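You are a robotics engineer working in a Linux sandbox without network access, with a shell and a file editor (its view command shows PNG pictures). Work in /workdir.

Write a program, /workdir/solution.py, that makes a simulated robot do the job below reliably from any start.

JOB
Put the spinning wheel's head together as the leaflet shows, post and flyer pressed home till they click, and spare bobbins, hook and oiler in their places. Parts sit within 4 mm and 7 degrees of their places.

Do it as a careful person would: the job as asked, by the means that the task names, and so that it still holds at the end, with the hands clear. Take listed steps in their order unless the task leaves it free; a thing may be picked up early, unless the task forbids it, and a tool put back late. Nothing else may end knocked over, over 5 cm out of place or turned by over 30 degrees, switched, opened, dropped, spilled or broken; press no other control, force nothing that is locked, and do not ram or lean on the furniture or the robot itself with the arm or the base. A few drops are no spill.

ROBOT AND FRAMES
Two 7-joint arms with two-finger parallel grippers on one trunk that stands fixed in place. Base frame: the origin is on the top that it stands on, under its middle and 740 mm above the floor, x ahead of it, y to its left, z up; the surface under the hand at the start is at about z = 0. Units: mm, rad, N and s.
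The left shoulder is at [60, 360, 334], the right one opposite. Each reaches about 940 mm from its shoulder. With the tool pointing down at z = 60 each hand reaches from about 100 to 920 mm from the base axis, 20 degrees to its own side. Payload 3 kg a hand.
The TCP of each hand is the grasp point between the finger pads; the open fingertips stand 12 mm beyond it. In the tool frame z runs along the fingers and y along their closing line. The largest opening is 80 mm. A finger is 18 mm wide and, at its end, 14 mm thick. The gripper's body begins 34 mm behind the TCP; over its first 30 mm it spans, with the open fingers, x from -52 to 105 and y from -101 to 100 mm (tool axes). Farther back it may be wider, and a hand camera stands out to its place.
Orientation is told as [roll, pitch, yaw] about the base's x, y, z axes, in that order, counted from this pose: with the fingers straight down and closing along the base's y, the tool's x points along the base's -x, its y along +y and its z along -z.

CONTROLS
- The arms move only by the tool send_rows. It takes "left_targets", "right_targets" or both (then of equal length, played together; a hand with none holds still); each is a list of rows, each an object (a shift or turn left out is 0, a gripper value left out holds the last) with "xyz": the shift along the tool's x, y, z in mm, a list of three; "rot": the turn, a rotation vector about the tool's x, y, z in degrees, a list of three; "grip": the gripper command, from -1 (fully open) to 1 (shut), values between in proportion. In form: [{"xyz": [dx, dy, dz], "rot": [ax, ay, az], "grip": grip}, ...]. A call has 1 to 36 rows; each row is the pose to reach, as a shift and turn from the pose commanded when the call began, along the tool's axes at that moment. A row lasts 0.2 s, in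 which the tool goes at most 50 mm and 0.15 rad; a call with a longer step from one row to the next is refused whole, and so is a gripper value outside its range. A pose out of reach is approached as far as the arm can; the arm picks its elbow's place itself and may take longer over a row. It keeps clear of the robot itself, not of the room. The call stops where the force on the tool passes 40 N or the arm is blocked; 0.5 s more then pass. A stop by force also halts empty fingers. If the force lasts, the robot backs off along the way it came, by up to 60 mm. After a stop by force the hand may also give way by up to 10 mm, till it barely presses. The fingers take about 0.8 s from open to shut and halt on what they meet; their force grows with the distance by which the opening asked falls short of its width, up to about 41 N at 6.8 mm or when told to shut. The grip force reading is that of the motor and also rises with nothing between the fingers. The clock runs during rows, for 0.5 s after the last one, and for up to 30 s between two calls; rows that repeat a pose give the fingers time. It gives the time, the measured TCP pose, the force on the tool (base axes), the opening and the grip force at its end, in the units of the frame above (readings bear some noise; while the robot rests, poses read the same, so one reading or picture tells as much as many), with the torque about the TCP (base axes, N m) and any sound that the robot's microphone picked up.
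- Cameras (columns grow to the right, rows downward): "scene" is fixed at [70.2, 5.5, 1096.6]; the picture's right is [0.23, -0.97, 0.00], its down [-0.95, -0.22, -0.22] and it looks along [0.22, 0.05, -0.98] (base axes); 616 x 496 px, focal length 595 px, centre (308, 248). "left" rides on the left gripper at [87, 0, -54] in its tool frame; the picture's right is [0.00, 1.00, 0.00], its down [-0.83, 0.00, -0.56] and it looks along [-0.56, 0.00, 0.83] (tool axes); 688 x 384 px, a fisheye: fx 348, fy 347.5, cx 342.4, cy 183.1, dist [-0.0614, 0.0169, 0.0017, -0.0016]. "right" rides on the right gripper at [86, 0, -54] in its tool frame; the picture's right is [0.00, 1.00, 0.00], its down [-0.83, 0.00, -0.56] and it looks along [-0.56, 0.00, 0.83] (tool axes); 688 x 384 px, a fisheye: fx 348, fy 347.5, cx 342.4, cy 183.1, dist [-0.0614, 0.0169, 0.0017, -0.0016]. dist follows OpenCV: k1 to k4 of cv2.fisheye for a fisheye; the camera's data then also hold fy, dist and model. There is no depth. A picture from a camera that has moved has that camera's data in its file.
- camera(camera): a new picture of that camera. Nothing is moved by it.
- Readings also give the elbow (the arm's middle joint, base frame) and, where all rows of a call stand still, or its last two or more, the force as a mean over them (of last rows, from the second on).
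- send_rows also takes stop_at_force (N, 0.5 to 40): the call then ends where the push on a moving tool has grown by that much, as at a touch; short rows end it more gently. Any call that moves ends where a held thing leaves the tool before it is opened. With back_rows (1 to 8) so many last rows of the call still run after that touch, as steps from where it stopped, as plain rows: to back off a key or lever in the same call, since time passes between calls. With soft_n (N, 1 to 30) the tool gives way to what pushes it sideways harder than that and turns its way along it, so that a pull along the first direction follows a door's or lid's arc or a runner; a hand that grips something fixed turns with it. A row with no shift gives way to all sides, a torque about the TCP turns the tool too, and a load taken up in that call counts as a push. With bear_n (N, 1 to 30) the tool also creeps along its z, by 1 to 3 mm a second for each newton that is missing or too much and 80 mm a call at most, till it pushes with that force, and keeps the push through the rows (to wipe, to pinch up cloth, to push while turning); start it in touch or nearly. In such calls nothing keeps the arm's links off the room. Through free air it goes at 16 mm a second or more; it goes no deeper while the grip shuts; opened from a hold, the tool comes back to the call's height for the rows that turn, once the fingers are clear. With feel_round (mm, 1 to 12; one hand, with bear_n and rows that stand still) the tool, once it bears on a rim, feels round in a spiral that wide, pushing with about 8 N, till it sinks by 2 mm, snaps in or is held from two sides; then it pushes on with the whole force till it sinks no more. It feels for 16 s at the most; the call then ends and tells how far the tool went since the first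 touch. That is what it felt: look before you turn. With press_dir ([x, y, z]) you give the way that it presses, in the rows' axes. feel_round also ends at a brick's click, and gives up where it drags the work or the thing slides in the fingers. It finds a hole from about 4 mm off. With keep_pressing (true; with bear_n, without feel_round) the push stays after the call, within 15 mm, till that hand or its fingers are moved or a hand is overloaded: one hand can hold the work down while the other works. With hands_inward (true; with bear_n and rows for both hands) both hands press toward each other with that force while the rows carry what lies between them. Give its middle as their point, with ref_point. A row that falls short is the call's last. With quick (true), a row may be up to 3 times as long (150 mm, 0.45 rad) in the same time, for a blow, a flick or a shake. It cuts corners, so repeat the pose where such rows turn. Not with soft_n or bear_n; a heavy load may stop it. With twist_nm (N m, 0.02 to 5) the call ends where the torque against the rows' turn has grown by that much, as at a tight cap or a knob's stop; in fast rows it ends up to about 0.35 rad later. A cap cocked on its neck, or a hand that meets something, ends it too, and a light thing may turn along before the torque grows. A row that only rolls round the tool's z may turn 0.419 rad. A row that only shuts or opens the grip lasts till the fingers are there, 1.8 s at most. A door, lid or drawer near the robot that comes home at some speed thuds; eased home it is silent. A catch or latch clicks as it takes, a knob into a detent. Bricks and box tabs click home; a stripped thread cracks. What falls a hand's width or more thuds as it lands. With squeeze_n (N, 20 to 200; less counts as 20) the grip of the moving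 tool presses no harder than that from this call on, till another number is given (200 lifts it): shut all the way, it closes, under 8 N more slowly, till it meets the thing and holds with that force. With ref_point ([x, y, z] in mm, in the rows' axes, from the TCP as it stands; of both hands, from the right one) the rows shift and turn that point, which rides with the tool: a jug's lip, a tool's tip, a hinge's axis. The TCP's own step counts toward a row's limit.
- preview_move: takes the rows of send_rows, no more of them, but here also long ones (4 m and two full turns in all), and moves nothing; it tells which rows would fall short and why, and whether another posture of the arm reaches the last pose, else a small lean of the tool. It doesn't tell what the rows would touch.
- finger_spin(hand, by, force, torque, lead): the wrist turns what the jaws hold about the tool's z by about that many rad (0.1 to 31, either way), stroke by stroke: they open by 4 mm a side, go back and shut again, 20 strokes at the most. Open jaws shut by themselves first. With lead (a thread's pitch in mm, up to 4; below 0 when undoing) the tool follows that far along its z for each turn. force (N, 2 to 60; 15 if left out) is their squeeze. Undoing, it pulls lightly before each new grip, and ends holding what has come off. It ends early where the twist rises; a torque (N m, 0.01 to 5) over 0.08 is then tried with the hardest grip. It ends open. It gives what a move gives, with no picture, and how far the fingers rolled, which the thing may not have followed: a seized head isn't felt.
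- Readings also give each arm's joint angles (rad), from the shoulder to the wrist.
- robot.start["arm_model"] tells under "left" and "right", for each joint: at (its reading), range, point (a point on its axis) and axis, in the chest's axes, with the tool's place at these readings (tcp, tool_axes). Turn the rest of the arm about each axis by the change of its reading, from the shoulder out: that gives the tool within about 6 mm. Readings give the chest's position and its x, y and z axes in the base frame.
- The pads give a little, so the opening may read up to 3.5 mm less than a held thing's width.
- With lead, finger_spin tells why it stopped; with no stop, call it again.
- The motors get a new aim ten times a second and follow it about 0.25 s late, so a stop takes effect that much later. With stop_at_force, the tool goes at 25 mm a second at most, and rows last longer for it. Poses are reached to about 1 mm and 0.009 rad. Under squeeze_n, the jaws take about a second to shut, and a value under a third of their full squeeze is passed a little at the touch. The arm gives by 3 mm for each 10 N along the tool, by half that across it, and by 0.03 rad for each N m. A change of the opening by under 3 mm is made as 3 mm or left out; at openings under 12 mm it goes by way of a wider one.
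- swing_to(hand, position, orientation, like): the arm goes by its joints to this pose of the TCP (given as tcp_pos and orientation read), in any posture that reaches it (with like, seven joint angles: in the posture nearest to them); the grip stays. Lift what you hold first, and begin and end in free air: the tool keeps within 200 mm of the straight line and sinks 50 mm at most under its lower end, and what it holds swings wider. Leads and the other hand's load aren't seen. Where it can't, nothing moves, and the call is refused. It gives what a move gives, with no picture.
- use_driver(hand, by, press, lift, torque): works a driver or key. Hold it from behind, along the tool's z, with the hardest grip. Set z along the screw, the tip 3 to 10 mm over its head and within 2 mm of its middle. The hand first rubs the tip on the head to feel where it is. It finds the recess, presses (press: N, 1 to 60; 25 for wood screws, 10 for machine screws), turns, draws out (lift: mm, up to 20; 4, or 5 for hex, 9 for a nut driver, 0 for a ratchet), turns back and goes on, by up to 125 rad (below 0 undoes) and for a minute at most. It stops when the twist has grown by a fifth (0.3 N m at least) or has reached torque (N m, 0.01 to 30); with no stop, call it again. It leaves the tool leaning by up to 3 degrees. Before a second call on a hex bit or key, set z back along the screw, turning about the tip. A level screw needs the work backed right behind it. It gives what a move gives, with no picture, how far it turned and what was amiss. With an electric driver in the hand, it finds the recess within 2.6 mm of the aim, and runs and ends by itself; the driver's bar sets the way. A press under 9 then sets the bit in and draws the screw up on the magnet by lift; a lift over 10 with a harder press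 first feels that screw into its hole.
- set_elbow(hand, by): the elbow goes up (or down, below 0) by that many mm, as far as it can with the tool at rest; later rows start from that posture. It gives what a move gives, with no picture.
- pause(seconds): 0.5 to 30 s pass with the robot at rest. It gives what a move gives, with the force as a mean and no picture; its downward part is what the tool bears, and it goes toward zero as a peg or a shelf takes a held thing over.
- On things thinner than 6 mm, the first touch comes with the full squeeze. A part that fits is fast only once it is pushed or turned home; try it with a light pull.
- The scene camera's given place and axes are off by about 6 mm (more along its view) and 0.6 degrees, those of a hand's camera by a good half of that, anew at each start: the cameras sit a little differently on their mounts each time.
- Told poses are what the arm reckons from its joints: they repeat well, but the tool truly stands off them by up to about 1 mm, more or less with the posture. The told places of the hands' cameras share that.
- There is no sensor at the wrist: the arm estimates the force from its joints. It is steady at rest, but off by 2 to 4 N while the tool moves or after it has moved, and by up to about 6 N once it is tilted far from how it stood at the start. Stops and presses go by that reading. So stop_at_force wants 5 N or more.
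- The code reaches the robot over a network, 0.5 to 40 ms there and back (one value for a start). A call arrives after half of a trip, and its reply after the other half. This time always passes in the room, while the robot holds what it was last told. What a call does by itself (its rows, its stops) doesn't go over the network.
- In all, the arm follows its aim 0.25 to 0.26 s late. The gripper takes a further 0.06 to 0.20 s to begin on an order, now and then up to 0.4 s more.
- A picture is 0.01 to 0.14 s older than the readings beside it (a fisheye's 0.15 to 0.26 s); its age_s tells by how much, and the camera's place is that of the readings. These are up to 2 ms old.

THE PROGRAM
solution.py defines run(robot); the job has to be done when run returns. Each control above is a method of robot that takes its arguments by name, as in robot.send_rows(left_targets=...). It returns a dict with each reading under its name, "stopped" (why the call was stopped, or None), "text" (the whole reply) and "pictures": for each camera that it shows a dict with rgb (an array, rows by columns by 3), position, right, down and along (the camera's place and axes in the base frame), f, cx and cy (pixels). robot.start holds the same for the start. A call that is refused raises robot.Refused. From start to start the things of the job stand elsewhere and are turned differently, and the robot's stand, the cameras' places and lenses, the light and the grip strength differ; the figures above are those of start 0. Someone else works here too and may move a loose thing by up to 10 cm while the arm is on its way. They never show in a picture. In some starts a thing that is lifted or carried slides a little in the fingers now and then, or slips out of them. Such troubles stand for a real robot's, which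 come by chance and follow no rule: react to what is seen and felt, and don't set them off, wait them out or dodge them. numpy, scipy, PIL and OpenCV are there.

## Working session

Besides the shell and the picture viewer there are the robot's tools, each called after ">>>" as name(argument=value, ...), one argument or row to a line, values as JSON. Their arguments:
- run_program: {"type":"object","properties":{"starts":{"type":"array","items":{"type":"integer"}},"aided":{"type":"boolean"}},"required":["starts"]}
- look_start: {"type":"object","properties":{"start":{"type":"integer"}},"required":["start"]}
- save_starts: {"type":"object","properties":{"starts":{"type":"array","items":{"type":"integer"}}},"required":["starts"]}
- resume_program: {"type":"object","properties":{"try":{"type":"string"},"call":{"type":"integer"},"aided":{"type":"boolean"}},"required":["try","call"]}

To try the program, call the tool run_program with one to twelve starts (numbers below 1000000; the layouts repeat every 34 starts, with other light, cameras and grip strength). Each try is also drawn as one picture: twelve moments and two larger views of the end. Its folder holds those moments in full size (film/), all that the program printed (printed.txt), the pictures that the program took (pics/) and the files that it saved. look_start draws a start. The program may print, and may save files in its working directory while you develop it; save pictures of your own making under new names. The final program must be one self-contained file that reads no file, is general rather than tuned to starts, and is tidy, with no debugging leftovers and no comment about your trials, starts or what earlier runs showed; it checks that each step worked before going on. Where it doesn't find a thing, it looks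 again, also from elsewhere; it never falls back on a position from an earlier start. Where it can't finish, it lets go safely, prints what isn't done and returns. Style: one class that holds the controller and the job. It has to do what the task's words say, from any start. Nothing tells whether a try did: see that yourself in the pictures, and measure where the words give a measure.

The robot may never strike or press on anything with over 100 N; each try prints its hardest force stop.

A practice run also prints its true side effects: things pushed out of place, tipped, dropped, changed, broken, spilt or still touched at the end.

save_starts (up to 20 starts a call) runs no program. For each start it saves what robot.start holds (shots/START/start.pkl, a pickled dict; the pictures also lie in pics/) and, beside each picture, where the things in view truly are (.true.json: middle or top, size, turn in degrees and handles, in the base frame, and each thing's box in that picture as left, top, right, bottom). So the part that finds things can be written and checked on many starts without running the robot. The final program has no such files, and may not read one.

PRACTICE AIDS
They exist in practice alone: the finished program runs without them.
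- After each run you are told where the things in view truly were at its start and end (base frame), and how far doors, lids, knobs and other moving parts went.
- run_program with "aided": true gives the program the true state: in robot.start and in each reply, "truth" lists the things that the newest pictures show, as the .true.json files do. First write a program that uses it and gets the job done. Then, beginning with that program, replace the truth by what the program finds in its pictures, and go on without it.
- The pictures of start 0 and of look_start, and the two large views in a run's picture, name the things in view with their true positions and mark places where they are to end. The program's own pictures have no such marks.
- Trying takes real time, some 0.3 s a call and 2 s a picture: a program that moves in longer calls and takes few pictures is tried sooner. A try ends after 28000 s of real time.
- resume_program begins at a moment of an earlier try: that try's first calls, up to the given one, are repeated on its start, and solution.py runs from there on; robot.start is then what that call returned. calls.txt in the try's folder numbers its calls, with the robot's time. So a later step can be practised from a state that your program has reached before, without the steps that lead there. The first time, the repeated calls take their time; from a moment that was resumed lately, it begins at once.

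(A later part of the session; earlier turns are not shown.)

```bash
cd /workdir/my; cat src/1_geom.py src/2_models.py
```

```text
"""Assemble the spinning wheel's head as its leaflet shows.

Every thing is known by a small solid model. The models are matched to the
pictures to find the things, and they serve to keep the arms clear of them.
Lengths are in mm; a pose is a 4 x 4 matrix; a part's own z runs along its axis.
"""
from collections import namedtuple
from contextlib import suppress
from copy import copy
from functools import partial
from heapq import merge
from itertools import islice, product
from types import SimpleNamespace

import cv2
import numpy as np
from scipy import ndimage
from scipy.spatial.transform import Rotation
from scipy.stats import theilslopes

X, Y, Z = np.eye(3)


# ---------------------------------------------------------------- poses

def shift(x=0.0, y=0.0, z=0.0):
    T = np.eye(4)
    T[:3, 3] = x, y, z
    return T


def turn(axis, degrees):
    T = np.eye(4)
    T[:3, :3] = Rotation.from_rotvec(np.radians(degrees) * np.asarray(axis, float)).as_matrix()
    return T


def twist(v):
    """The pose of a shift (three values) and a rotation vector (three more)."""
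    T = shift(*v[:3])
    T[:3, :3] = Rotation.from_rotvec(v[3:6]).as_matrix()
    return T


def untwist(T):
    return np.r_[T[:3, 3], Rotation.from_matrix(T[:3, :3]).as_rotvec()]


def inverse(T):
    out = np.zeros_like(T)
    out[..., :3, :3] = np.swapaxes(T[..., :3, :3], -1, -2)
    out[..., :3, 3] = -np.einsum('...ji,...j->...i', T[..., :3, :3], T[..., :3, 3])
    out[..., 3, 3] = 1
    return out


def carry(T, points):
    """Points (n, 3) taken through one pose or through a stack of poses."""
    return np.asarray(points, float) @ np.swapaxes(T[..., :3, :3], -1, -2) + T[..., None, :3, 3]


def spot(T, point=(0, 0, 0)):
    return T[..., :3, :3] @ np.asarray(point, float) + T[..., :3, 3]


def unit(v):
    return v / np.maximum(np.linalg.norm(v, axis=-1, keepdims=True), 1e-9)


def frame(origin, z, x_hint):
    z = unit(np.asarray(z, float))
    y = unit(np.cross(z, x_hint))
    T = shift(*origin)
    T[:3, :3] = np.c_[np.cross(y, z), y, z]
    return T


def levelled(T):
    """The nearest pose that stands flat on the table."""
    return frame(spot(T) * (1, 1, 0), Z, T[:3, 0])


def between(A, B, share):
    return A @ twist(share * untwist(inverse(A) @ B))


def angle(a, b):
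    return np.degrees(np.arccos(np.clip(np.sum(unit(a) * unit(b), -1), -1, 1)))


# ---------------------------------------------------------------- solids

Solid = namedtuple('Solid', 'pose half round top fillet corner stuff')
Rim = namedtuple('Rim', 'pose half round')
Solids = namedtuple('Solids', 'axes centre half round')


def box(x, y, z, stuff, fillet=0.0, corner=0.0, at=np.eye(4)):
    span = np.array([x, y, z], float)
    return Solid(at @ shift(*span.mean(1)), np.ptp(span, axis=1) / 2, False, 0.0, fillet, corner, stuff)


def rod(z0, z1, radius, stuff, top=None, fillet=0.0, at=np.eye(4)):
    """A cylinder along z, or a cone if the radius at its top is given."""
    half = np.array([radius, radius, (z1 - z0) / 2], float)
    return Solid(at @ shift(z=(z0 + z1) / 2), half, True, radius if top is None else top, fillet, 0.0, stuff)


def hole(at, width, length=None):
    """The rim of a round or oblong hole that opens toward the z of its pose."""
    return Rim(at, np.array([length or width, width]) / 2, length is None)


def pack(placed):
    """Pairs of a pose and a list of solids, as arrays."""
    poses = np.array([T @ s.pose for T, solids in placed for s in solids]).reshape(-1, 4, 4)
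    flat = [s for _, solids in placed for s in solids]
    half = np.array([[(s.half[0] + s.top) / 2] * 2 + [s.half[2]] if s.round else s.half for s in flat])
    return Solids(poses[:, :3, :3], poses[:, :3, 3], half.reshape(-1, 3), np.array([s.round for s in flat], bool))


def pick_out(solids, keep):
    return Solids(*(a[keep] for a in solids))


def local(solids, points):
    """Points (n, 3) in the axes of each solid: three arrays (n, m)."""
    origin = np.einsum('mji,mj->im', solids.axes, solids.centre)
    return [(points @ solids.axes[:, :, i].T - origin[i]).astype(np.float32) for i in range(3)]


def distances(solids, points):
    """Signed distance from each point to each solid."""
    x, y, z = local(solids, points)
    hx, hy, hz = solids.half.T.astype(np.float32)
    a = np.where(solids.round, np.hypot(x, y), np.abs(x)) - hx
    b = np.where(solids.round, np.float32(-1e4), np.abs(y) - hy)
    c = np.abs(z) - hz
    outside = np.sqrt(np.maximum(a, 0) ** 2 + np.maximum(b, 0) ** 2 + np.maximum(c, 0) ** 2)
    return outside + np.minimum(np.maximum(np.maximum(a, b), c), 0)


def clearance(solids, centres, radii, enough=40.0):
    """Least gap between each set of balls (k, n, 3) and the solids, at most `enough`."""
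    gaps = np.full(len(centres), float(enough))
    for i in range(0, len(centres), 16):
        points = centres[i:i + 16].reshape(-1, 3)
        reach = np.tile(radii, len(points) // len(radii))
        middle = (points.min(0) + points.max(0)) / 2
        span = (np.linalg.norm(points - middle, axis=1) + reach).max()
        near = pick_out(solids, distances(solids, middle[None])[0] < span + enough)
        if len(near.centre):
            gap = (distances(near, points).min(1) - reach).reshape(-1, len(radii)).min(1)
            gaps[i:i + 16] = np.minimum(gap, enough)
    return gaps


def hidden(solids, eye, points, slack=0.7):
    """Whether a solid lies on the line from each point to the eye."""
    if not len(points) or not len(solids.centre):
        return np.zeros(len(points), bool)
    start = local(solids, points + slack * unit(eye - points))
    step = [e - s for e, s in zip(local(solids, eye[None]), start)]
    half = np.maximum(solids.half.T - 0.15, 0.05).astype(np.float32)
    with np.errstate(divide='ignore', invalid='ignore'):
        ends = [((-h - s) / d, (h - s) / d) for h, s, d in zip(half, start, step)]
        enter, leave = [np.minimum(*e) for e in ends], [np.maximum(*e) for e in ends]
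        a = step[0] ** 2 + step[1] ** 2
        b = start[0] * step[0] + start[1] * step[1]
        root = np.sqrt(b * b - a * (start[0] ** 2 + start[1] ** 2 - half[0] ** 2))
        first = np.where(solids.round, (-b - root) / a, np.maximum(enter[0], enter[1]))
        last = np.where(solids.round, (-b + root) / a, np.minimum(leave[0], leave[1]))
        return (np.maximum(np.maximum(first, enter[2]), 0) < np.minimum(np.minimum(last, leave[2]), 1)).any(1)


def fill(solids, size=6.0):
    """Balls (x, y, z, radius) that cover the outside of some solids."""
    balls = []
    for s in solids:
        r = min(size, s.half[:2].min())
        inner = np.maximum(s.half - r, 0)
        axes = [np.linspace(-h, h, int(np.ceil(h / max(r, 3) * 1.2)) + 1) for h in inner]
        if s.round:
            ring = np.linspace(0, 2 * np.pi, max(int(inner[0] / r * 4), 1), endpoint=False)
            points = np.array([(inner[0] * np.cos(a), inner[0] * np.sin(a), z) for a in ring for z in axes[2]])
        else:
            points = np.stack(np.meshgrid(*axes), -1).reshape(-1, 3)
            points = points[(np.abs(points) >= inner - 1e-6).any(1)]
        balls.append(np.c_[carry(s.pose, points), np.full(len(points), r)])
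    return np.vstack(balls)


def lowest(solids):
    """The height of the lowest point of some solids."""
    up = np.abs(solids.axes[:, 2])
    of_rods = up[:, 2] * solids.half[:, 2] + np.hypot(up[:, 0], up[:, 1]) * solids.half[:, 0]
    return (solids.centre[:, 2] - np.where(solids.round, of_rods, np.sum(up * solids.half, 1))).min()
# ---------------------------------------------------------------- the things

Model = namedtuple('Model', 'solids rims')
ALONG_X = turn(Y, 90)
FLIP = turn(X, 180)
BASE_TOP, BOARD_TOP = 30.0, 20.0
MORTISE, OILER_HOLE, HOOK_HOLE = (-60, -40), (-115, 45), (-60, 45)
PIN_HOLES = (25, 45), (105, 45)
POST_TOP, BORE, TENON = 128.0, 96.0, 23.0
SHAFT, WHORL = 146.0, 24.0


def bobbin(stuff, radius):
    return Model([rod(-42.5, -35.3, 25.7, 'beech', fillet=2), rod(-35.3, 35.3, radius, stuff),
                  rod(35.3, 42.5, 25.7, 'beech', fillet=2)],
                 [hole(shift(z=42.5), 9.6), hole(FLIP @ shift(z=42.5), 9.6)])


def slab(length, width, height, stuff, fillet=0.0, corner=0.0, at=np.eye(4)):
    return box((-length / 2, length / 2), (-width / 2, width / 2), (0, height), stuff, fillet, corner, at)


PIN = Model([rod(-59, 58.5, 4, 'steel', fillet=0.5)], [])
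MODELS = {
    'base': Model([slab(290, 160, BASE_TOP, 'mahogany', 4, 20)],
                  [hole(shift(*MORTISE, BASE_TOP), 24.3, 30.4), hole(shift(*OILER_HOLE, BASE_TOP), 25.8),
                   hole(shift(*HOOK_HOLE, BASE_TOP), 15.8)] + [hole(shift(*p, BASE_TOP), 9.4) for p in PIN_HOLES]),
    'spindle board': Model([slab(220, 215, BOARD_TOP, 'beech', 1.7, 8), box((45, 57), (-82.5, -52.5), (20, 49), 'beech')],
                           [hole(shift(-75, 77.5, BOARD_TOP), 26.2), hole(shift(0, 2.5, BOARD_TOP), 9.6),
                            hole(shift(75, 2.5, BOARD_TOP), 24.4, 30.6)]),
    'bobbin board': Model([slab(220, 215, BOARD_TOP, 'beech', 1.7, 8)]
                          + [box((x, x + 6), (-22, 78), (20, 32), 'beech') for x in (-88, -30)], []),
    'post': Model([box((-18, 18), (-20, 20), (0, POST_TOP), 'mahogany', 4),
                   box((-15, 15), (-12, 12), (-TENON, 0), 'mahogany', 1)],
                  [hole(turn(Z, a) @ shift(18, 0, BORE) @ ALONG_X, d) for a in (0, 180) for d in (8.6, 17.3)]
                  + [hole(shift(z=POST_TOP), 9)]),
    'spindle': Model([rod(-24, -20.8, 21, 'beech'), rod(-20.8, -12.3, 15.2, 'beech'), rod(-12.3, -9.8, 26.8, 'beech'),
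                      rod(-9.8, -3, 19, 'beech'), rod(-3, 0, 27, 'beech'), rod(0, SHAFT, 4, 'steel', fillet=1.5)], []),
    'washer': Model([rod(-2.5, 2.5, 14, 'black', fillet=0.5)], [hole(shift(z=2.5), 10), hole(FLIP @ shift(z=2.5), 10)]),
    'empty bobbin': bobbin('beech', 10.3),
    'red bobbin': bobbin('red', 21.4),
    'green bobbin': bobbin('green', 21.4),
    'flyer': Model([box((-8.5, 8.5), (-43.5, 43.5), (0, 20), 'mahogany', 2), rod(20, 40, 8, 'brass'),
                    box((-5, 5), (-43.5, -33), (-80, 0), 'mahogany', 2), box((-5, 5), (33, 43.5), (-80, 0), 'mahogany', 2)],
                   [hole(FLIP, 9.5)]),
    'knob': Model([rod(-18, 0, 3.8, 'beech'), rod(0, 5, 6.7, 'beech', top=11), rod(5, 16.6, 11, 'beech'),
                   rod(16.6, 22, 11, 'beech', top=7)], []),
    'inner pin': PIN,
    'outer pin': PIN,
    'hook': Model([rod(0, 54, 7, 'blue', fillet=1), rod(54, 108, 0.8, 'steel')], []),
    'oiler': Model([rod(0, 50, 12, 'yellow', fillet=1), rod(50, 56, 12, 'yellow', top=6), rod(56, 63, 6, 'red'),
                    rod(63, 80, 6, 'red', top=1.6)], []),
}

TOPS = {'base': BASE_TOP, 'spindle board': BOARD_TOP, 'bobbin board': BOARD_TOP}

# The seats that the boards have for their parts.
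SEATS = {
    'spindle board': {'spindle': shift(-60.3, -67.5, 47) @ ALONG_X, 'hook': shift(-75, 2.5, 6),
                      'inner pin': shift(0, 77.5, 65), 'outer pin': shift(75, 77.5, 65)},
    'bobbin board': {'washer': shift(-85, -66.7, 25) @ ALONG_X, 'empty bobbin': shift(12.5, -65.5, 45.7) @ ALONG_X,
                     'flyer': shift(-16.8, 27.3, 38) @ ALONG_X,
                     'red bobbin': shift(70, 2.6, 62.5), 'green bobbin': shift(70, 77.6, 62.5)},
}

# How a thing may rest on a flat top: the tilt of its axis, and its roll about that axis.
UPRIGHT_OR_LYING = (0, 0), (90, 0)
RESTS = {'post': ((0, 0), (180, 0), (90, 0), (90, 90)), 'spindle': ((0, 0), (99, 0)), 'flyer': ((88, 0),),
         'knob': ((0, 0), (180, 0), (78, 0)), 'inner pin': ((90, 0),), 'outer pin': ((90, 0),),
         **dict.fromkeys(('washer', 'empty bobbin', 'red bobbin', 'green bobbin', 'hook', 'oiler'), UPRIGHT_OR_LYING),
         **dict.fromkeys(TOPS, ((0, 0),))}

# The tilts at which a part is set down, so that it neither rolls nor topples.
STEADY = {'post': (0, 90), 'knob': (0,), 'oiler': (0,), 'hook': (0, 90), 'spindle': (0,), 'washer': (0,),
          **dict.fromkeys(('empty bobbin', 'red bobbin', 'green bobbin'), (0,))}

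# Spots on the base and on a board where a part can be set down.
CLEARINGS = {'base': [(x, y, BASE_TOP) for x in (-15, 40, 95) for y in (-45, 0)],
             'spindle board': [(x, y, BOARD_TOP) for x in (-37, 37) for y in (-15, 35)]}

# Where the parts belong on the base.
POST = shift(*MORTISE, BASE_TOP)
AXLE = POST @ shift(-18, 0, BORE) @ ALONG_X
PLACES = {'post': POST, 'spindle': AXLE, 'washer': AXLE @ shift(z=38.5), 'empty bobbin': AXLE @ shift(z=83.5),
          'flyer': AXLE @ shift(z=130), 'knob': POST @ shift(z=POST_TOP),
          'inner pin': shift(*PIN_HOLES[0], 65), 'outer pin': shift(*PIN_HOLES[1], 65),
          'red bobbin': shift(*PIN_HOLES[0], 72.5), 'green bobbin': shift(*PIN_HOLES[1], 72.5),
          'oiler': shift(*OILER_HOLE, 6), 'hook': shift(*HOOK_HOLE, 6)}


def short_of(name, mm):
    """The shift that takes a part back along its way in."""
    return shift(z=-mm if name == 'spindle' else mm)


def mouth(name):
    """Where on the base a part's way in begins."""
    return spot(PLACES[name] @ short_of(name, PARTS[name].entry), PARTS[name].tip * Z)


def combined(placed):
    """One model of several, each at its pose."""
    return Model(*([piece._replace(pose=T @ piece.pose) for T, model in placed for piece in model[kind]] for kind in (0, 1)))


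def easel(front, width):
    """A leaflet on its stand, from the pose of the middle of its front edge, with x pointing back."""
    sides = -width / 2, width / 2
    return [box((0, 30), sides, (0, 300), 'paper', at=front @ turn(Y, 26.8)), box((40, 200), sides, (0, 70), 'paper', at=front),
            box((100, 170), sides, (0, 190), 'paper', at=front)]


def middle_of(model):
    solids = pack([(np.eye(4), model.solids)])
    return np.average(solids.centre, 0, solids.half.prod(1))


def resting(model, tilt, roll):
    T = turn(Y, tilt) @ turn(Z, roll)
    return shift(*-spot(T, middle_of(model))[:2], -lowest(pack([(T, model.solids)]))) @ T


def settled(model, T, tops):
    """The pose into which a part tips when it is let down on the table and on some flat solids."""
    balls, middle = fill(model.solids, 4), middle_of(model)
    tips = np.array([np.eye(4)] + [turn(axis, degrees) for axis in ANY_ROLL[::3, :3, 0] for degrees in (1.5, 5)])
    for _ in range(20):
        poses = shift(*spot(T, middle)) @ tips @ shift(*-spot(T, middle)) @ T
        centres = carry(poses, balls[:, :3])
        x, y, _ = local(tops, centres.reshape(-1, 3))
        above = (np.abs(x) < tops.half[:, 0]) & (np.abs(y) < tops.half[:, 1])
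        ground = np.max(above * (tops.centre[:, 2] + tops.half[:, 2]), 1).reshape(len(poses), -1)
        lifts = np.max(ground + balls[:, 3] - centres[..., 2], 1)
        best = np.argmin(lifts - 0.2 * (np.arange(len(tips)) == 0))
        T = shift(z=lifts[best]) @ poses[best]
        if not best:
            break
    return T


# A hold is the tool's pose in a part's frame. With the fingers in the way, the part has to be let go
# `early` mm before it is home; a hold whose `early` is None serves only to move the part elsewhere.
# In a narrow place the fingers come in a pose that is `askew`, and turn the part as they shut.
Hold = namedtuple('Hold', 'pose width cost early askew', defaults=[None])
# A part looks the same after any of its `turns`; its `tip`, a height on its axis, meets the way in `entry` mm before it is home.
Part = namedtuple('Part', 'holds turns squeeze tip entry')
ANY_ROLL = np.array([turn(Z, roll) for roll in range(0, 360, 15)])
HALF_TURNS = ANY_ROLL[::12]
REVERSIBLE = 'washer', 'empty bobbin', 'red bobbin', 'green bobbin', 'inner pin', 'outer pin'
THREADED = 'washer', 'empty bobbin', 'flyer'
ON_AXLE = 'spindle', *THREADED
GOES_ON = {'spindle': ['post'], 'knob': ['post'], 'red bobbin': ['inner pin'], 'green bobbin': ['outer pin'],
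           **dict.fromkeys(THREADED, ['post', 'spindle'])}


def holds(height, width, pitches, cost=0.0, short=0.0, rolls=(0,), early=0.0):
    """Holds across a part: down its axis at pitch 0, else leaning over, with the camera on either side."""
    return [Hold(turn(Z, roll) @ shift(z=height) @ turn(Y, side * pitch + 180) @ shift(z=-short), width, cost, early)
            for pitch in pitches for side in ((1, -1) if pitch else (1,)) for roll in rolls]


def low_holds(height, width, pitches, cost, early=0.0):
    """Holds across a round part that keep the fingertips just off what it lies on."""
    return [hold for pitch in pitches for hold in holds(
        height, width, [pitch], cost, 12 - (width / 2 - 1 - 7 * np.cos(np.radians(pitch))) / np.sin(np.radians(pitch)), early=early)]


def pinches(height, width, radius, cost=0.0, early=0.0):
    """Holds from the side that close along a part's axis."""
    return [Hold(frame((radius, 0, height), -X, side * Y), width, cost, early) for side in (1, -1)]


def skewed(straight, axis, degrees):
    """Holds for which the fingers come turned either way about an axis of the tool."""
    return [hold._replace(askew=hold.pose @ turn(axis, skew), cost=3, early=None) for hold in straight for skew in (degrees, -degrees)]


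def opening(hold):
    return min(hold.width + (14 if hold.askew is None else 25), 80)


def post_holds(roll, width):
    def across(z, pitches):
        return holds(z, width, pitches, abs(z - 60) / 40, 9, [roll], None)

    return (holds(110, width, (0, 15, 30, 45, 60, 75), rolls=[roll]) + holds(85, width, (60, 75, 90), rolls=[roll])
            + holds(62, width, (60, 75, 90), 0.2, 6, [roll]) + [hold for z in (10, 37, 62, 90, 120) for hold in across(z, (55, 90, 125))]
            + skewed(across(20, (90,)) + across(62, (65, 90)) + across(100, (65, 90)), X, 17)
            + skewed(across(8, (105, 120)) + across(120, (60, 75)), Z, 20))


POST_HANDLES = holds(60, 40, (60, 75, 90)) + holds(110, 40, (0, 30, 45, 60, 75)) + holds(110, 36, (0, 30, 45, 60, 75), rolls=[90])
SHAFT_HANDLES = holds(SHAFT - 2, 8, (45, 60, 75))
PIN_PART = Part(holds(48, 8, (0, 15, 30), 0.2) + holds(15, 8, (45, 60), 0.1) + holds(45, 8, (45, 60, 75, 90), 0.4)
                + low_holds(0, 8, (90,), 0.5, None) + low_holds(20, 8, (90, 75), 0.5) + low_holds(48, 8, (90, 75, 62), 1), ANY_ROLL, 200, -59, 24)
SPARE_BOBBIN = Part(holds(39, 52, (0, 15, 30, 45), short=3) + holds(20, 43, (45, 60, 75, 90), 0.6), ANY_ROLL, 200, -42.5, 94)
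PARTS = {
    'post': Part(post_holds(0, 40) + post_holds(90, 36), HALF_TURNS, 200, -TENON, TENON),
    'spindle': Part(holds(-10, 54, (105, 120), short=-2) + holds(45, 8, (60, 75, 90, 105, 120), 0.5, early=64)
                    + holds(75, 8, (75, 90, 105), 0.9, early=94), ANY_ROLL, 200, SHAFT, SHAFT),
    'washer': Part(holds(5, 28, (90,), short=8, early=2.5) + holds(4, 28, (75,), short=10, early=5)
                   + pinches(0, 5, 18.5, 0.8, 35) + holds(10.5, 28, (0,), 1.5, early=90), ANY_ROLL, 20, -2.5, 110),
    'empty bobbin': Part(holds(0, 20.6, (90,)) + holds(-8, 20.6, (75,), 0.3) + holds(8, 20.6, (105,), 0.3)
                         + holds(39, 52, (30, 45, 60, 75, 90), 0.8) + holds(39, 52, (0,), 1.0, 3, early=None)
                         + pinches(39, 7.2, 25, 1.0) + pinches(-39, 7.2, 25, 1.5, 35), ANY_ROLL, 200, -42.5, 105),
    'flyer': Part(holds(31.5, 16, (90, 75), short=3, rolls=(0, 15, -15)) + holds(33, 16, (100, 108), 0.1, 4, (0, 10, -10))
                  + holds(35, 16, (60, 45), 0.4) + holds(31.5, 16, (90,), 0.5, 5.5) + holds(32.5, 16, (78,), 0.6, 7)
                  + [hold._replace(pose=shift(y=38.2) @ hold.pose) for hold in holds(-25, 10.5, (90,), 1, 7, (0, 180), None)],
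                  HALF_TURNS, 200, 0, 16),
    'knob': Part(holds(16, 22, (0, 15)) + holds(17, 22, (30, 45, 60)) + holds(13, 22, (75, 90, 105), 0.3, 4)
                 + pinches(2, 40, 5, 0, None), ANY_ROLL, 20, -18, 18),
    'inner pin': PIN_PART,
    'outer pin': PIN_PART,
    'red bobbin': SPARE_BOBBIN,
    'green bobbin': SPARE_BOBBIN,
    'oiler': Part(holds(50, 24, (0, 15), early=4) + holds(47, 24, (30,), early=4) + holds(43, 24, (45, 60, 75), 0.1, early=4)
                  + holds(50, 24, (15, 30), 0.8, early=14) + low_holds(43, 24, (45, 60, 75, 90), 0.8, 14),
                  ANY_ROLL, 20, 0, 24),
    'hook': Part(holds(46, 14, (40, 50, 60, 70, 80), early=4) + low_holds(42, 14, (45, 60, 75, 90), 0.8, 14)
                 + holds(85, 1.6, (0, 15, 30), 3.0), ANY_ROLL, 200, 0, 24),
}
```

```bash
cd /workdir/my; cat src/3_vision.py src/4_arm.py
```

```text
# ---------------------------------------------------------------- pictures

Outline = namedtuple('Outline', 'points outward along run weight')

# A tint is the logarithm of green over red and of blue over green, less that of the table.
# Each stuff has a range from matt to shiny, and a tolerance.
TABLE_TINT = -0.46, -0.87
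TINTS = {'table': ((-0.04, -0.25), (0.03, 0.1), 0.03), 'beech': ((0.11, 0.2), (0.2, 0.4), 0.035),
         'mahogany': ((-0.35, 0.05), (-0.08, 0.6), 0.06), 'red': ((-1.3, 0.65), (-0.55, 0.45), 0.13),
         'green': ((1.05, -0.2), (0.7, 0.1), 0.13), 'blue': ((0.45, 0.75), (0.7, 1.05), 0.08),
         'yellow': ((0.12, -0.4), (0.21, -0.05), 0.045), 'brass': ((0.02, -0.3), (0.2, 0.0), 0.05),
         'steel': ((0.22, 0.45), (0.42, 0.8), 0.06), 'black': ((0.15, 0.35), (0.3, 0.7), 0.06),
         'paper': ((0.35, 0.68), (0.42, 0.83), 0.06)}


def sought(names, model, pose, sigma, axes, hand=None):
    """A model to be matched, and how many mm and degrees it may be off along some axes; if held, in the tool's frame."""
    return SimpleNamespace(names=names, model=model, pose=pose, hand=hand, axes=axes, focus=None,
                           sigma=np.r_[sigma[:3], np.radians(sigma[3:])])


def read_picture(picture):
    """A picture with its lens and its told pose."""
    left, _, right = np.linalg.svd(np.array([picture['right'], picture['down'], picture['along']], float).T)
    told = shift(*picture['position'])
    told[:3, :3] = left @ right
    return SimpleNamespace(
        rgb=picture['rgb'], image=cv2.GaussianBlur(picture['rgb'].astype(np.float32), (0, 0), 0.7), told=told,
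        focal=np.array([picture['f'], picture.get('fy', picture['f'])]),
        centre=np.array([picture['cx'], picture['cy']], float),
        lens=np.array(picture['dist']) if picture.get('model') == 'fisheye' else None)


def tints(rgb):
    return np.diff(np.log(cv2.GaussianBlur(rgb.astype(np.float32), (0, 0), 1.0) + 8), axis=2)


def table_tint(rgb):
    """The tint of the table, which is the most common one near its usual value."""
    values, tint = tints(rgb)[::4, ::4].reshape(-1, 2), np.array(TABLE_TINT)
    for width in (0.07, 0.05, 0.04, 0.03, 0.03, 0.03):
        weights = np.exp(-0.5 * np.sum(((values - tint) / (width, 3 * width)) ** 2, 1)) + 1e-9
        tint = np.average(values, 0, weights)
    return tint.astype(np.float32)


def likeness(tint, stuff):
    """From 0 to 1, how much tints look like a stuff."""
    matt, shiny, tolerance = TINTS[stuff]
    scale = np.float32([tolerance, 3 * tolerance])
    off, way = (tint - np.float32(matt)) / scale, np.float32(np.subtract(shiny, matt)) / scale
    off = off - np.clip(off @ way / (way @ way), 0, 1)[..., None] * way
    return np.exp(-0.5 * np.sum(off * off, -1))


def bend(lens, theta):
    t2 = theta * theta
    return theta * (1 + t2 * (lens[0] + t2 * (lens[1] + t2 * (lens[2] + t2 * lens[3]))))


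def project(view, seen):
    """Pixels of points that are given in the camera's axes."""
    r = np.hypot(seen[..., 0], seen[..., 1]) + 1e-9
    if view.lens is None:
        scale = 1 / np.maximum(seen[..., 2], 1e-3)
    else:
        scale = bend(view.lens, np.minimum(np.arctan2(r, seen[..., 2]), 1.4)) / r
    return seen[..., :2] * scale[..., None] * view.focal + view.centre


def in_picture(view, pixels, border=3):
    rows, columns = view.image.shape[:2]
    inside = (pixels > border).all(-1) & (pixels[..., 0] < columns - 1 - border) & (pixels[..., 1] < rows - 1 - border)
    if view.lens is not None:
        inside &= np.linalg.norm(pixels - view.centre, axis=-1) < 345 - border
    return inside


def sample(image, pixels):
    """Values of an image at any array of pixel positions."""
    flat = pixels.reshape(-1, 2).astype(np.float32)
    padded = np.zeros(((len(flat) // 1024 + 1) * 1024, 2), np.float32)
    padded[:len(flat)] = flat
    values = cv2.remap(image, padded.reshape(-1, 1024, 2), None, cv2.INTER_LINEAR, borderMode=cv2.BORDER_REPLICATE)
    return values.reshape(len(padded), -1)[:len(flat)].reshape(pixels.shape[:-1] + image.shape[2:])


def perimeter(half, is_round, corner, step):
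    """Runs of points and outward normals round a circle or a rectangle."""
    def arc(centre, radius, start, sweep):
        count = max(int(radius * sweep / step), 4)
        a = start + (np.arange(count) + 0.5) * sweep / count
        normals = np.c_[np.cos(a), np.sin(a), np.zeros(count)]
        return centre + radius * normals, normals

    if is_round:
        return [arc(np.zeros(3), half[0], 0, 2 * np.pi)]
    runs = []
    for quarter, (normal, side) in enumerate(((X, Y), (Y, -X), (-X, -Y), (-Y, X))):
        reach, length = np.abs(normal[:2]) @ half[:2], np.abs(side[:2]) @ half[:2] - max(corner, 1)
        s = np.linspace(-length, length, max(int(2 * length / step), 3))[:, None]
        runs.append((normal * reach + s * side, np.tile(normal, (len(s), 1))))
        if corner:
            runs.append(arc(normal * (reach - corner) + side * length, corner, quarter * np.pi / 2, np.pi / 2))
    return runs


def outline(model, eye, step):
    """Points along the edges that a model shows to an eye, both in the model's frame."""
    runs = []

    def edge(at, e, points, first, second, fillet, is_hole=False):
        along = np.cross(first, second)
        sight = e - points
        facing = (np.sum(first * sight, 1) > 0).astype(int) + (np.sum(second * sight, 1) > 0)
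        outward = unit(np.cross(along, sight))
        outward *= np.where(np.sum(outward * (first + second), 1) < 0, -1, 1)[:, None]
        bulge = np.where((facing == 2)[:, None], unit(first + second), outward)
        weight = np.where(facing == 0, 0, np.where((facing == 1) | is_hole, 1, 0.4))
        if is_hole:
            weight = weight * (e[2] > 0)
        keep(at, points + fillet * (bulge - first - second), outward, along, weight)

    def keep(at, points, outward, along, weight):
        runs.append((carry(at, points), outward @ at[:3, :3].T, along @ at[:3, :3].T,
                     np.full(len(points), len(runs)), weight))

    for s in model.solids:
        e = spot(inverse(s.pose), eye)
        for end in (-1, 1):
            half = np.array([s.top, s.top]) if s.round and end > 0 else s.half
            for points, normals in perimeter(half, s.round, s.corner, step):
                edge(s.pose, e, points + end * s.half[2] * Z, np.tile(end * Z, (len(points), 1)), normals, s.fillet)
        length = max(s.half[2] - s.fillet - 0.5, 0.5)
        z = np.linspace(-length, length, max(int(2 * length / step), 3))[:, None]
        ones = np.ones_like(z)
        if s.round:
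            slope, middle = (s.top - s.half[0]) / (2 * s.half[2]), (s.top + s.half[0]) / 2
            ratio = (middle + slope * e[2]) / max(np.hypot(e[0], e[1]), 1e-6)
            for a in np.arctan2(e[1], e[0]) + np.array([-1, 1]) * np.arccos(ratio) if abs(ratio) < 1 else ():
                radial = np.array([np.cos(a), np.sin(a), 0])
                keep(s.pose, (middle + slope * z) * radial + z * Z, ones * unit(radial - slope * Z),
                     ones * unit(Z + slope * radial), ones[:, 0])
        elif not s.corner:
            for a, b in ((1, 1), (1, -1), (-1, 1), (-1, -1)):
                edge(s.pose, e, s.half * (a, b, 0) + z * Z, ones * a * X, ones * b * Y, s.fillet)
    for rim in model.rims:
        e = spot(inverse(rim.pose), eye)
        for points, normals in perimeter(rim.half, rim.round, 0, step):
            edge(rim.pose, e, points, np.tile(Z, (len(points), 1)), -normals, 0, True)
    whole = Outline(*(np.concatenate(column) for column in zip(*runs)))
    return Outline(*(column[whole.weight > 0] for column in whole))


def drawn(view, seen, outward, along):
    """Pixels and unit normals of an outline that is given in the camera's axes."""
    pixels = project(view, seen)
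    tangent = project(view, seen + 0.1 * along) - pixels
    normals = unit(np.stack([tangent[..., 1], -tangent[..., 0]], -1))
    side = np.sum(normals * (project(view, seen + 0.1 * outward) - pixels), -1)
    return pixels, normals * np.where(side < 0, -1, 1)[..., None]


def edge_profiles(view, pixels, normals, run, reach):
    """Contrast across each outline point, every half pixel; a change of hue counts more than one of light."""
    offsets = np.arange(-reach - 1.5, reach + 1.6, 0.5)
    colours = sample(view.image, pixels[:, None] + offsets[:, None] * normals[:, None])
    total, count = colours.copy(), np.ones((len(run), 1, 1), np.float32)
    for k in (1, 2, 3):
        linked = ((run[k:] == run[:-k]) & (np.linalg.norm(pixels[k:] - pixels[:-k], axis=1) < 3 * k))[:, None, None]
        total[k:] += linked * colours[:-k]
        total[:-k] += linked * colours[k:]
        count[k:] += linked
        count[:-k] += linked
    colours = total / count
    change, mean = (colours[:, 4:] - colours[:, :-4]), colours.mean(1, keepdims=True)
    light = np.sum(change * unit(mean), -1)
    hue = np.maximum(np.sum(change ** 2, -1) - light ** 2, 0)
    return offsets[2:-2], np.sqrt(light ** 2 + 5 * hue) / (np.linalg.norm(mean, axis=-1) + 40)


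def nearest_edges(view, pixels, normals, run, reach):
    """How far along its normal each outline point is from an edge in the picture, and how clear that edge is."""
    offsets, contrast = edge_profiles(view, pixels, normals, run, reach)
    before, here, after = contrast[:, :-2], contrast[:, 1:-1], contrast[:, 2:]
    offsets = offsets[1:-1]
    clear = np.where((here >= before) & (here > after), here ** 2 / (here ** 2 + 0.07 ** 2), 0)
    best = np.argmax(clear * np.exp(-0.7 * (offsets / reach) ** 2), 1)
    rows = np.arange(len(best))
    a, b, c = before[rows, best], here[rows, best], after[rows, best]
    return offsets[best] + 0.25 * (a - c) / np.minimum(a - 2 * b + c, -1e-6) * (clear[rows, best] > 0), clear[rows, best]


def silhouettes(view, eye, placed):
    """The pixels that some solids cover, each list of them at its pose."""
    mask = np.zeros(view.image.shape[:2], np.uint8)
    for T, solids in placed:
        for s in solids:
            ring = np.vstack([points for points, _ in perimeter(s.half, s.round, 0, s.half[:2].max() / 4)])
            seen = carry(inverse(eye) @ T @ s.pose, np.vstack([ring + z * s.half[2] * Z for z in np.linspace(-1, 1, 5)]))
            seen = seen[seen[:, 2] > 0.2 * np.linalg.norm(seen, axis=1)]
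            if len(seen):
                cv2.fillConvexPoly(mask, cv2.convexHull(project(view, seen).round().astype(np.int32)), 1)
    return cv2.dilate(mask, np.ones((3, 3))) > 0


def template(model, T, cell):
    """Points just within a resting model and just beside it, by stuff and height; those beside it weigh against."""
    solids = pack([(T, model.solids)])
    reach = np.abs(solids.axes) @ solids.half[..., None]
    low, high = (solids.centre - reach[..., 0]).min(0), (solids.centre + reach[..., 0]).max(0)
    flat = np.stack(np.meshgrid(*(np.arange(low[i] - 4 * cell, high[i] + 4 * cell, cell / 2) for i in (0, 1))), -1).reshape(-1, 2)
    heights = np.arange(high[2] - 3, 0, -max(high[2] / 7, 8)) if high[2] > 8 else [high[2] / 2]
    stuffs = np.array([s.stuff for s in model.solids])
    layers, covered = [], np.zeros(len(flat), bool)
    for z in heights:
        gaps = distances(solids, np.c_[flat, np.full(len(flat), z)])
        for stuff in np.unique(stuffs):
            gap = gaps[:, stuffs == stuff].min(1)
            within, beside = (gap < 0.5) & ~covered, (gap > 0.7 * cell) & (gap < 3 * cell) & ~covered
            if within.any() and beside.any():
                share = np.sqrt(within.sum())
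                weights = share * (within / within.sum() - beside / beside.sum())
                layers.append((stuff, z, flat[within | beside], weights[within | beside]))
        covered |= gaps.min(1) < -3
    total = sum(weights[weights > 0].sum() for *_, weights in layers)
    return [(stuff, z, points, weights / total) for stuff, z, points, weights in layers]


def chart(area, cell):
    """The x and y of a grid over an area."""
    return np.dstack(np.meshgrid(*(np.arange(*span, cell, dtype=np.float32) for span in area), indexing='ij'))


def around(points, margin):
    """The area about some points."""
    return tuple(zip(points.min(0)[:2] - margin - 20, points.max(0)[:2] + margin + 20))
# ---------------------------------------------------------------- the arms

HANDS = 'left', 'right'
POINTING_DOWN = np.diag([-1.0, 1.0, -1.0])
CAMERA_MOUNT = frame((86.6, 0, -53.9), (-0.5624, 0, 0.8269), Y)

# Link lengths (along, offset, twist in quarter turns) and how each arm counts its joints.
LINKS = (0, 0, 0), (0, 0, -1), (0, 316, 1), (82.5, 0, 1), (-82.5, 384, -1), (0, 0, 1), (88, 207, 1)
JOINT_SIGN = {'left': np.array([-1, 1, -1, -1, -1, -1, -1.0]), 'right': np.array([1, 1, 1, -1, 1, -1, 1.0])}
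JOINT_ZERO = np.array([0, 0, 0, 0, 0, np.pi, np.pi])

# Balls (link, x, y, z, radius) that cover the right arm from the shoulder to the wrist; the left is its mirror image.
ARM_BALLS = np.array([
    (0, 0, -65, 0, 60), (0, 0, -25, -60, 60), (0, 0, 0, -120, 60), (0, 0, 0, -170, 60),
    (1, 0, 0, 25, 58), (1, 0, 0, 70, 58), (1, 0, -65, 30, 58), (1, 0, -120, 0, 58), (1, 0, -170, 0, 58),
    (2, 0, 0, -110, 60), (2, 20, 10, -60, 56), (2, 82, 55, 0, 56), (2, 82, 20, 0, 56),
    (3, 0, 0, 20, 56), (3, 0, 0, 55, 56), (3, -45, 35, 25, 56), (3, -82, 70, 0, 58), (3, -82, 110, 0, 58),
    (4, 0, 0, -225, 58), (4, 0, 45, -180, 48), (4, 0, 80, -135, 34), (4, 0, 85, -95, 36), (4, 0, 85, -55, 40),
    (4, 0, 75, 0, 54), (4, 0, 45, 0, 54),
    (5, 0, 0, 0, 52), (5, 45, 10, 0, 52), (5, 88, 35, 0, 48), (5, 88, -10, 0, 48),
    (6, 0, 0, -160, 47), (6, 0, 0, -135, 47),
    (6, 40, 40, -128, 24), (6, 40, -40, -128, 24), (6, -40, 40, -128, 24), (6, -40, -40, -128, 24)], float)
ARM_LINK = ARM_BALLS[:, 0].astype(int)
MIRROR = {'left': np.where(ARM_LINK[:, None] % 2, (1, 1, -1), (1, -1, 1)), 'right': 1}

HAND_BODY = [box((-21, 21), (-103, 103), (-110, -34), 'robot'), box((-54, -21), (-15, 15), (-82, -43), 'black')]
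CAMERA_BODY = [box((73, 104), (-14, 14), (-85, -52), 'black'), box((21, 73), (-8, 8), (-98, -73), 'black')]
HAND_BALLS = np.array(
    [(x, y, -40, 6) for x in (-15, 15) for y in np.linspace(-97, 97, 19)]
    + [(x, y, z, 7) for x in (-15, 15) for y in (-96, 96) for z in (-54, -70)]
    + [(0, y, z, r) for y in np.linspace(-80, 80, 9) for z, r in ((-55, 22), (-88, 27))]
    + [(x, y, z, 5) for x in (-49, -34) for y in (-10, 10) for z in (-48, -62, -77)] + [(-40, 0, -60, 16)]
    + [(x, y, z, 4.5) for x, z in ((75.5, -62.5), (84, -57), (92.5, -52), (98, -59.5), (103, -67.5)) for y in (-10, 0, 10)]
    + [(89, 0, -69, 16), (68, 0, -79, 9), (50, 0, -86, 9), (32, 0, -92, 12)], float)

HAND_HULL = np.array([(0, y, -70, 42) for y in (-68, -23, 23, 68)] + [(0, y, -8, 24) for y in (-40, 0, 40)]
                     + [(94, 0, -65, 24), (-36, 0, -62, 26)], float)

# The table, the wall behind it, the camera's mast and the arms' feet.
ROOM = ([box((-70, 800), (-3000, 3000), (-100, 0), 'table'), box((745, 900), (-3000, 3000), (-100, 2000), 'wall'),
         rod(0, 75, 50, 'robot'), box((-110, 78), (-30, 30), (70, 105), 'robot'),
         rod(0, 900, 20, 'robot', at=shift(z=95) @ turn(Y, -12))]
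        + [rod(0, 300, 60, 'robot', at=shift(60, y)) for y in (-360, 360)]
        + [rod(0, 130, 76, 'robot', at=shift(60, y)) for y in (-360, 360)]
        + [box((-98, 60), (y - 97, y + 97), (0, 110), 'robot') for y in (-360, 360)])
TRUNK = pack([(np.eye(4), ROOM[2:])])


def finger_balls(width):
    section = (3.2, 9, 3), (7, 9, 3), (11, 9, 3), (3.2, 2, 3), (11, 2, 3), (3.2, -4, 3), (11, -4, 3), \
        (14, -11, 4.5), (18, -18, 5), (20, -27, 6.5)
    return np.array([(x * (max(r + 5, 9.2) - r), side * (width / 2 + y), z, r)
                     for side in (-1, 1) for x in (-1, 0, 1) for y, z, r in section])


def finger_solids(width):
    solids = []
    for side in (np.eye(4), turn(Z, 180)):
        at = side @ shift(y=width / 2)
        solids += [box((-9, 9), (0, 9), (-6, 12), 'black', at=at), box((-9, 9), (9, 14), (-6, 12), 'robot', at=at),
                   box((-11, 11), (-6, 6), (-12, 10), 'robot', at=at @ shift(0, 15, -11) @ turn(X, 32)),
                   box((-11, 11), (12, 27), (-36, -17), 'robot', at=at)]
    return solids


def link_poses(arm, joints):
    """The poses (n, 7, 4, 4) of an arm's links; the last is the tool's."""
    q = np.atleast_2d(joints) * arm.sign + JOINT_ZERO
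    cos, sin = np.cos(q)[..., None], np.sin(q)[..., None]
    x, y, z, p = (np.tile(v, (len(q), 1)) for v in (X, Y, Z, arm.shoulder))
    poses = np.zeros((len(q), 7, 4, 4))
    poses[..., 3, 3] = 1
    for i, (along, offset, quarter) in enumerate(LINKS):
        if quarter:
            y, z = quarter * z, -quarter * y
        p = p + along * x + offset * z
        x, y = cos[:, i] * x + sin[:, i] * y, cos[:, i] * y - sin[:, i] * x
        poses[:, i, :3] = np.stack([x, y, z, p], -1)
    return poses


def postures(arm, tools, count=72):
    """All joint sets (n, k, 7) that reach the tool poses, and each one's room to its limits."""
    def dot(a, b):
        return np.sum(a * b, -1)

    last = np.linspace(arm.low[6], arm.high[6], count + 2)[1:-1] * arm.sign[6] + JOINT_ZERO[6]
    tx, ty, tz, tp = (tools[:, None, :3, i] for i in range(4))
    x6 = np.cos(last)[:, None] * tx - np.sin(last)[:, None] * ty
    wrist = tp - 207 * tz - 88 * x6 - arm.shoulder
    a, b = 384 * 316 - 82.5 ** 2, 82.5 * 700
    sets = []
    with np.errstate(invalid='ignore'):
        q4 = -np.arctan2(b, a) - np.arccos((dot(wrist, wrist) - 316 ** 2 - 384 ** 2 - 2 * 82.5 ** 2) / (2 * np.hypot(a, b)))
        c4, s4 = np.cos(q4)[..., None], np.sin(q4)[..., None]
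        across, along = 316 * s4 + 82.5 * c4 - 82.5, 316 * c4 - 82.5 * s4 + 384
        wx, wy = dot(wrist, x6), dot(wrist, -tz)
        for wrist_side in (1, -1):
            q6 = np.arctan2(wx, wy) + wrist_side * np.arccos(along[..., 0] / np.hypot(wx, wy))
            c6, s6 = np.cos(q6)[..., None], np.sin(q6)[..., None]
            y4, x5 = s6 * x6 - c6 * tz, c6 * x6 + s6 * tz
            x4 = (wrist - along * y4) / across
            q5 = np.arctan2(-dot(x5, np.cross(x4, y4)), dot(x5, x4))
            x3, z3 = c4 * x4 - s4 * y4, s4 * x4 + c4 * y4
            for lean in (1, -1):
                q2, q1 = lean * np.arccos(z3[..., 2]), np.arctan2(lean * z3[..., 1], lean * z3[..., 0])
                ahead = x3[..., 0] * np.cos(q1) + x3[..., 1] * np.sin(q1)
                q3 = np.arctan2(x3[..., 1] * np.cos(q1) - x3[..., 0] * np.sin(q1), ahead * np.cos(q2) - x3[..., 2] * np.sin(q2))
                sets.append(np.stack([q1, q2, q3, q4, q5, q6, np.broadcast_to(last, q1.shape)], -1))
    middle = (arm.low + arm.high) / 2
    joints = ((np.concatenate(sets, 1) - JOINT_ZERO) * arm.sign - middle + np.pi) % (2 * np.pi) - np.pi + middle
    room = np.minimum(joints - arm.low, arm.high - joints).min(-1)
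    return joints, np.nan_to_num(room, nan=-1.0)


def apart(a, b):
    """How far two postures are from each other."""
    return np.linalg.norm((a - b) * (1.0, 1.0, 0.8, 0.8, 0.4, 0.4, 0.25), axis=-1)


def strain(arm, joints):
    """How awkward postures are: near a limit, stretched out, or with the elbow far round."""
    room = np.minimum(joints - arm.low, arm.high - joints)
    return (np.sum(np.maximum(0.45 - room, 0) ** 2, -1) * 12 + 6 * np.maximum(1.2 - joints[..., 3], 0) ** 2
            + 0.15 * joints[..., 2] ** 2 + 0.12 * joints[..., 4] ** 2 + 0.1 * joints[..., 0] ** 2)


def jacobian(arm, links):
    """How the tool moves with each joint; a turn counts as the way of a point 300 mm out."""
    axes = links[..., :3, 2] * arm.sign[:, None]
    return np.swapaxes(np.concatenate([np.cross(axes, links[..., 6:, :3, 3] - links[..., :3, 3]), 300 * axes], -1), -1, -2)


def follow(arm, joints, tools):
    """The joint sets by which an arm runs through tool poses with least motion, or None."""
    q, path = np.array(joints, float), []
    for goal in tools:
        for _ in range(8):
            links = link_poses(arm, q)[0]
            error = np.r_[goal[:3, 3] - links[6, :3, 3],
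                          300 * Rotation.from_matrix(goal[:3, :3] @ links[6, :3, :3].T).as_rotvec()]
            if np.abs(error).max() < 0.3:
                break
            J = jacobian(arm, links)
            q = q + np.clip(J.T @ np.linalg.solve(J @ J.T + 25 * np.eye(6), error), -0.3, 0.3)
        else:
            return None
        path.append(q)


def relax(arm, joints):
    """The least awkward posture near the given one that holds the tool in the same pose."""
    tool = link_poses(arm, joints)[:, 6]
    q, room = (a[0] for a in postures(arm, tool, 500))
    near = (room > 0.02) & (np.abs(q - joints).max(1) < 0.3)
    return q[near][np.argmin(strain(arm, q[near]))] if near.any() else joints


def arm_balls(hand, links):
    """Centres (n, m, 3) of an arm's balls, from its link poses."""
    at = links[:, ARM_LINK]
    return np.einsum('nmij,mj->nmi', at[..., :3, :3], ARM_BALLS[:, 1:4] * MIRROR[hand]) + at[..., :3, 3]


def ball_gaps(centres, radii, others, other_radii):
    """Least gap between two sets of balls, for each of n postures."""
    spans = np.linalg.norm(centres[:, :, None] - others[:, None], axis=-1)
    return (spans - radii[:, None] - other_radii).min((1, 2))


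def shortened(chain, advance):
    """A chain of postures without its first one and without those that can be skipped."""
    way = []
    while len(chain) > 1:
        chain = chain[next(k for k in range(len(chain) - 1, 0, -1) if k == 1 or advance(chain[0], chain[k]) is chain[k]):]
        way.append(chain[0])
    return way


def subdivide(poses, step=15.0, degrees=5.0):
    """Poses in short steps along straight lines through the given ones, the first left out."""
    fine = []
    for A, B in zip(poses, poses[1:]):
        change = untwist(inverse(A) @ B)
        count = int(max(np.linalg.norm(change[:3]) / step, np.degrees(np.linalg.norm(change[3:])) / degrees)) + 1
        fine += [A @ twist(change * (i + 1) / count) for i in range(count)]
    return fine
```

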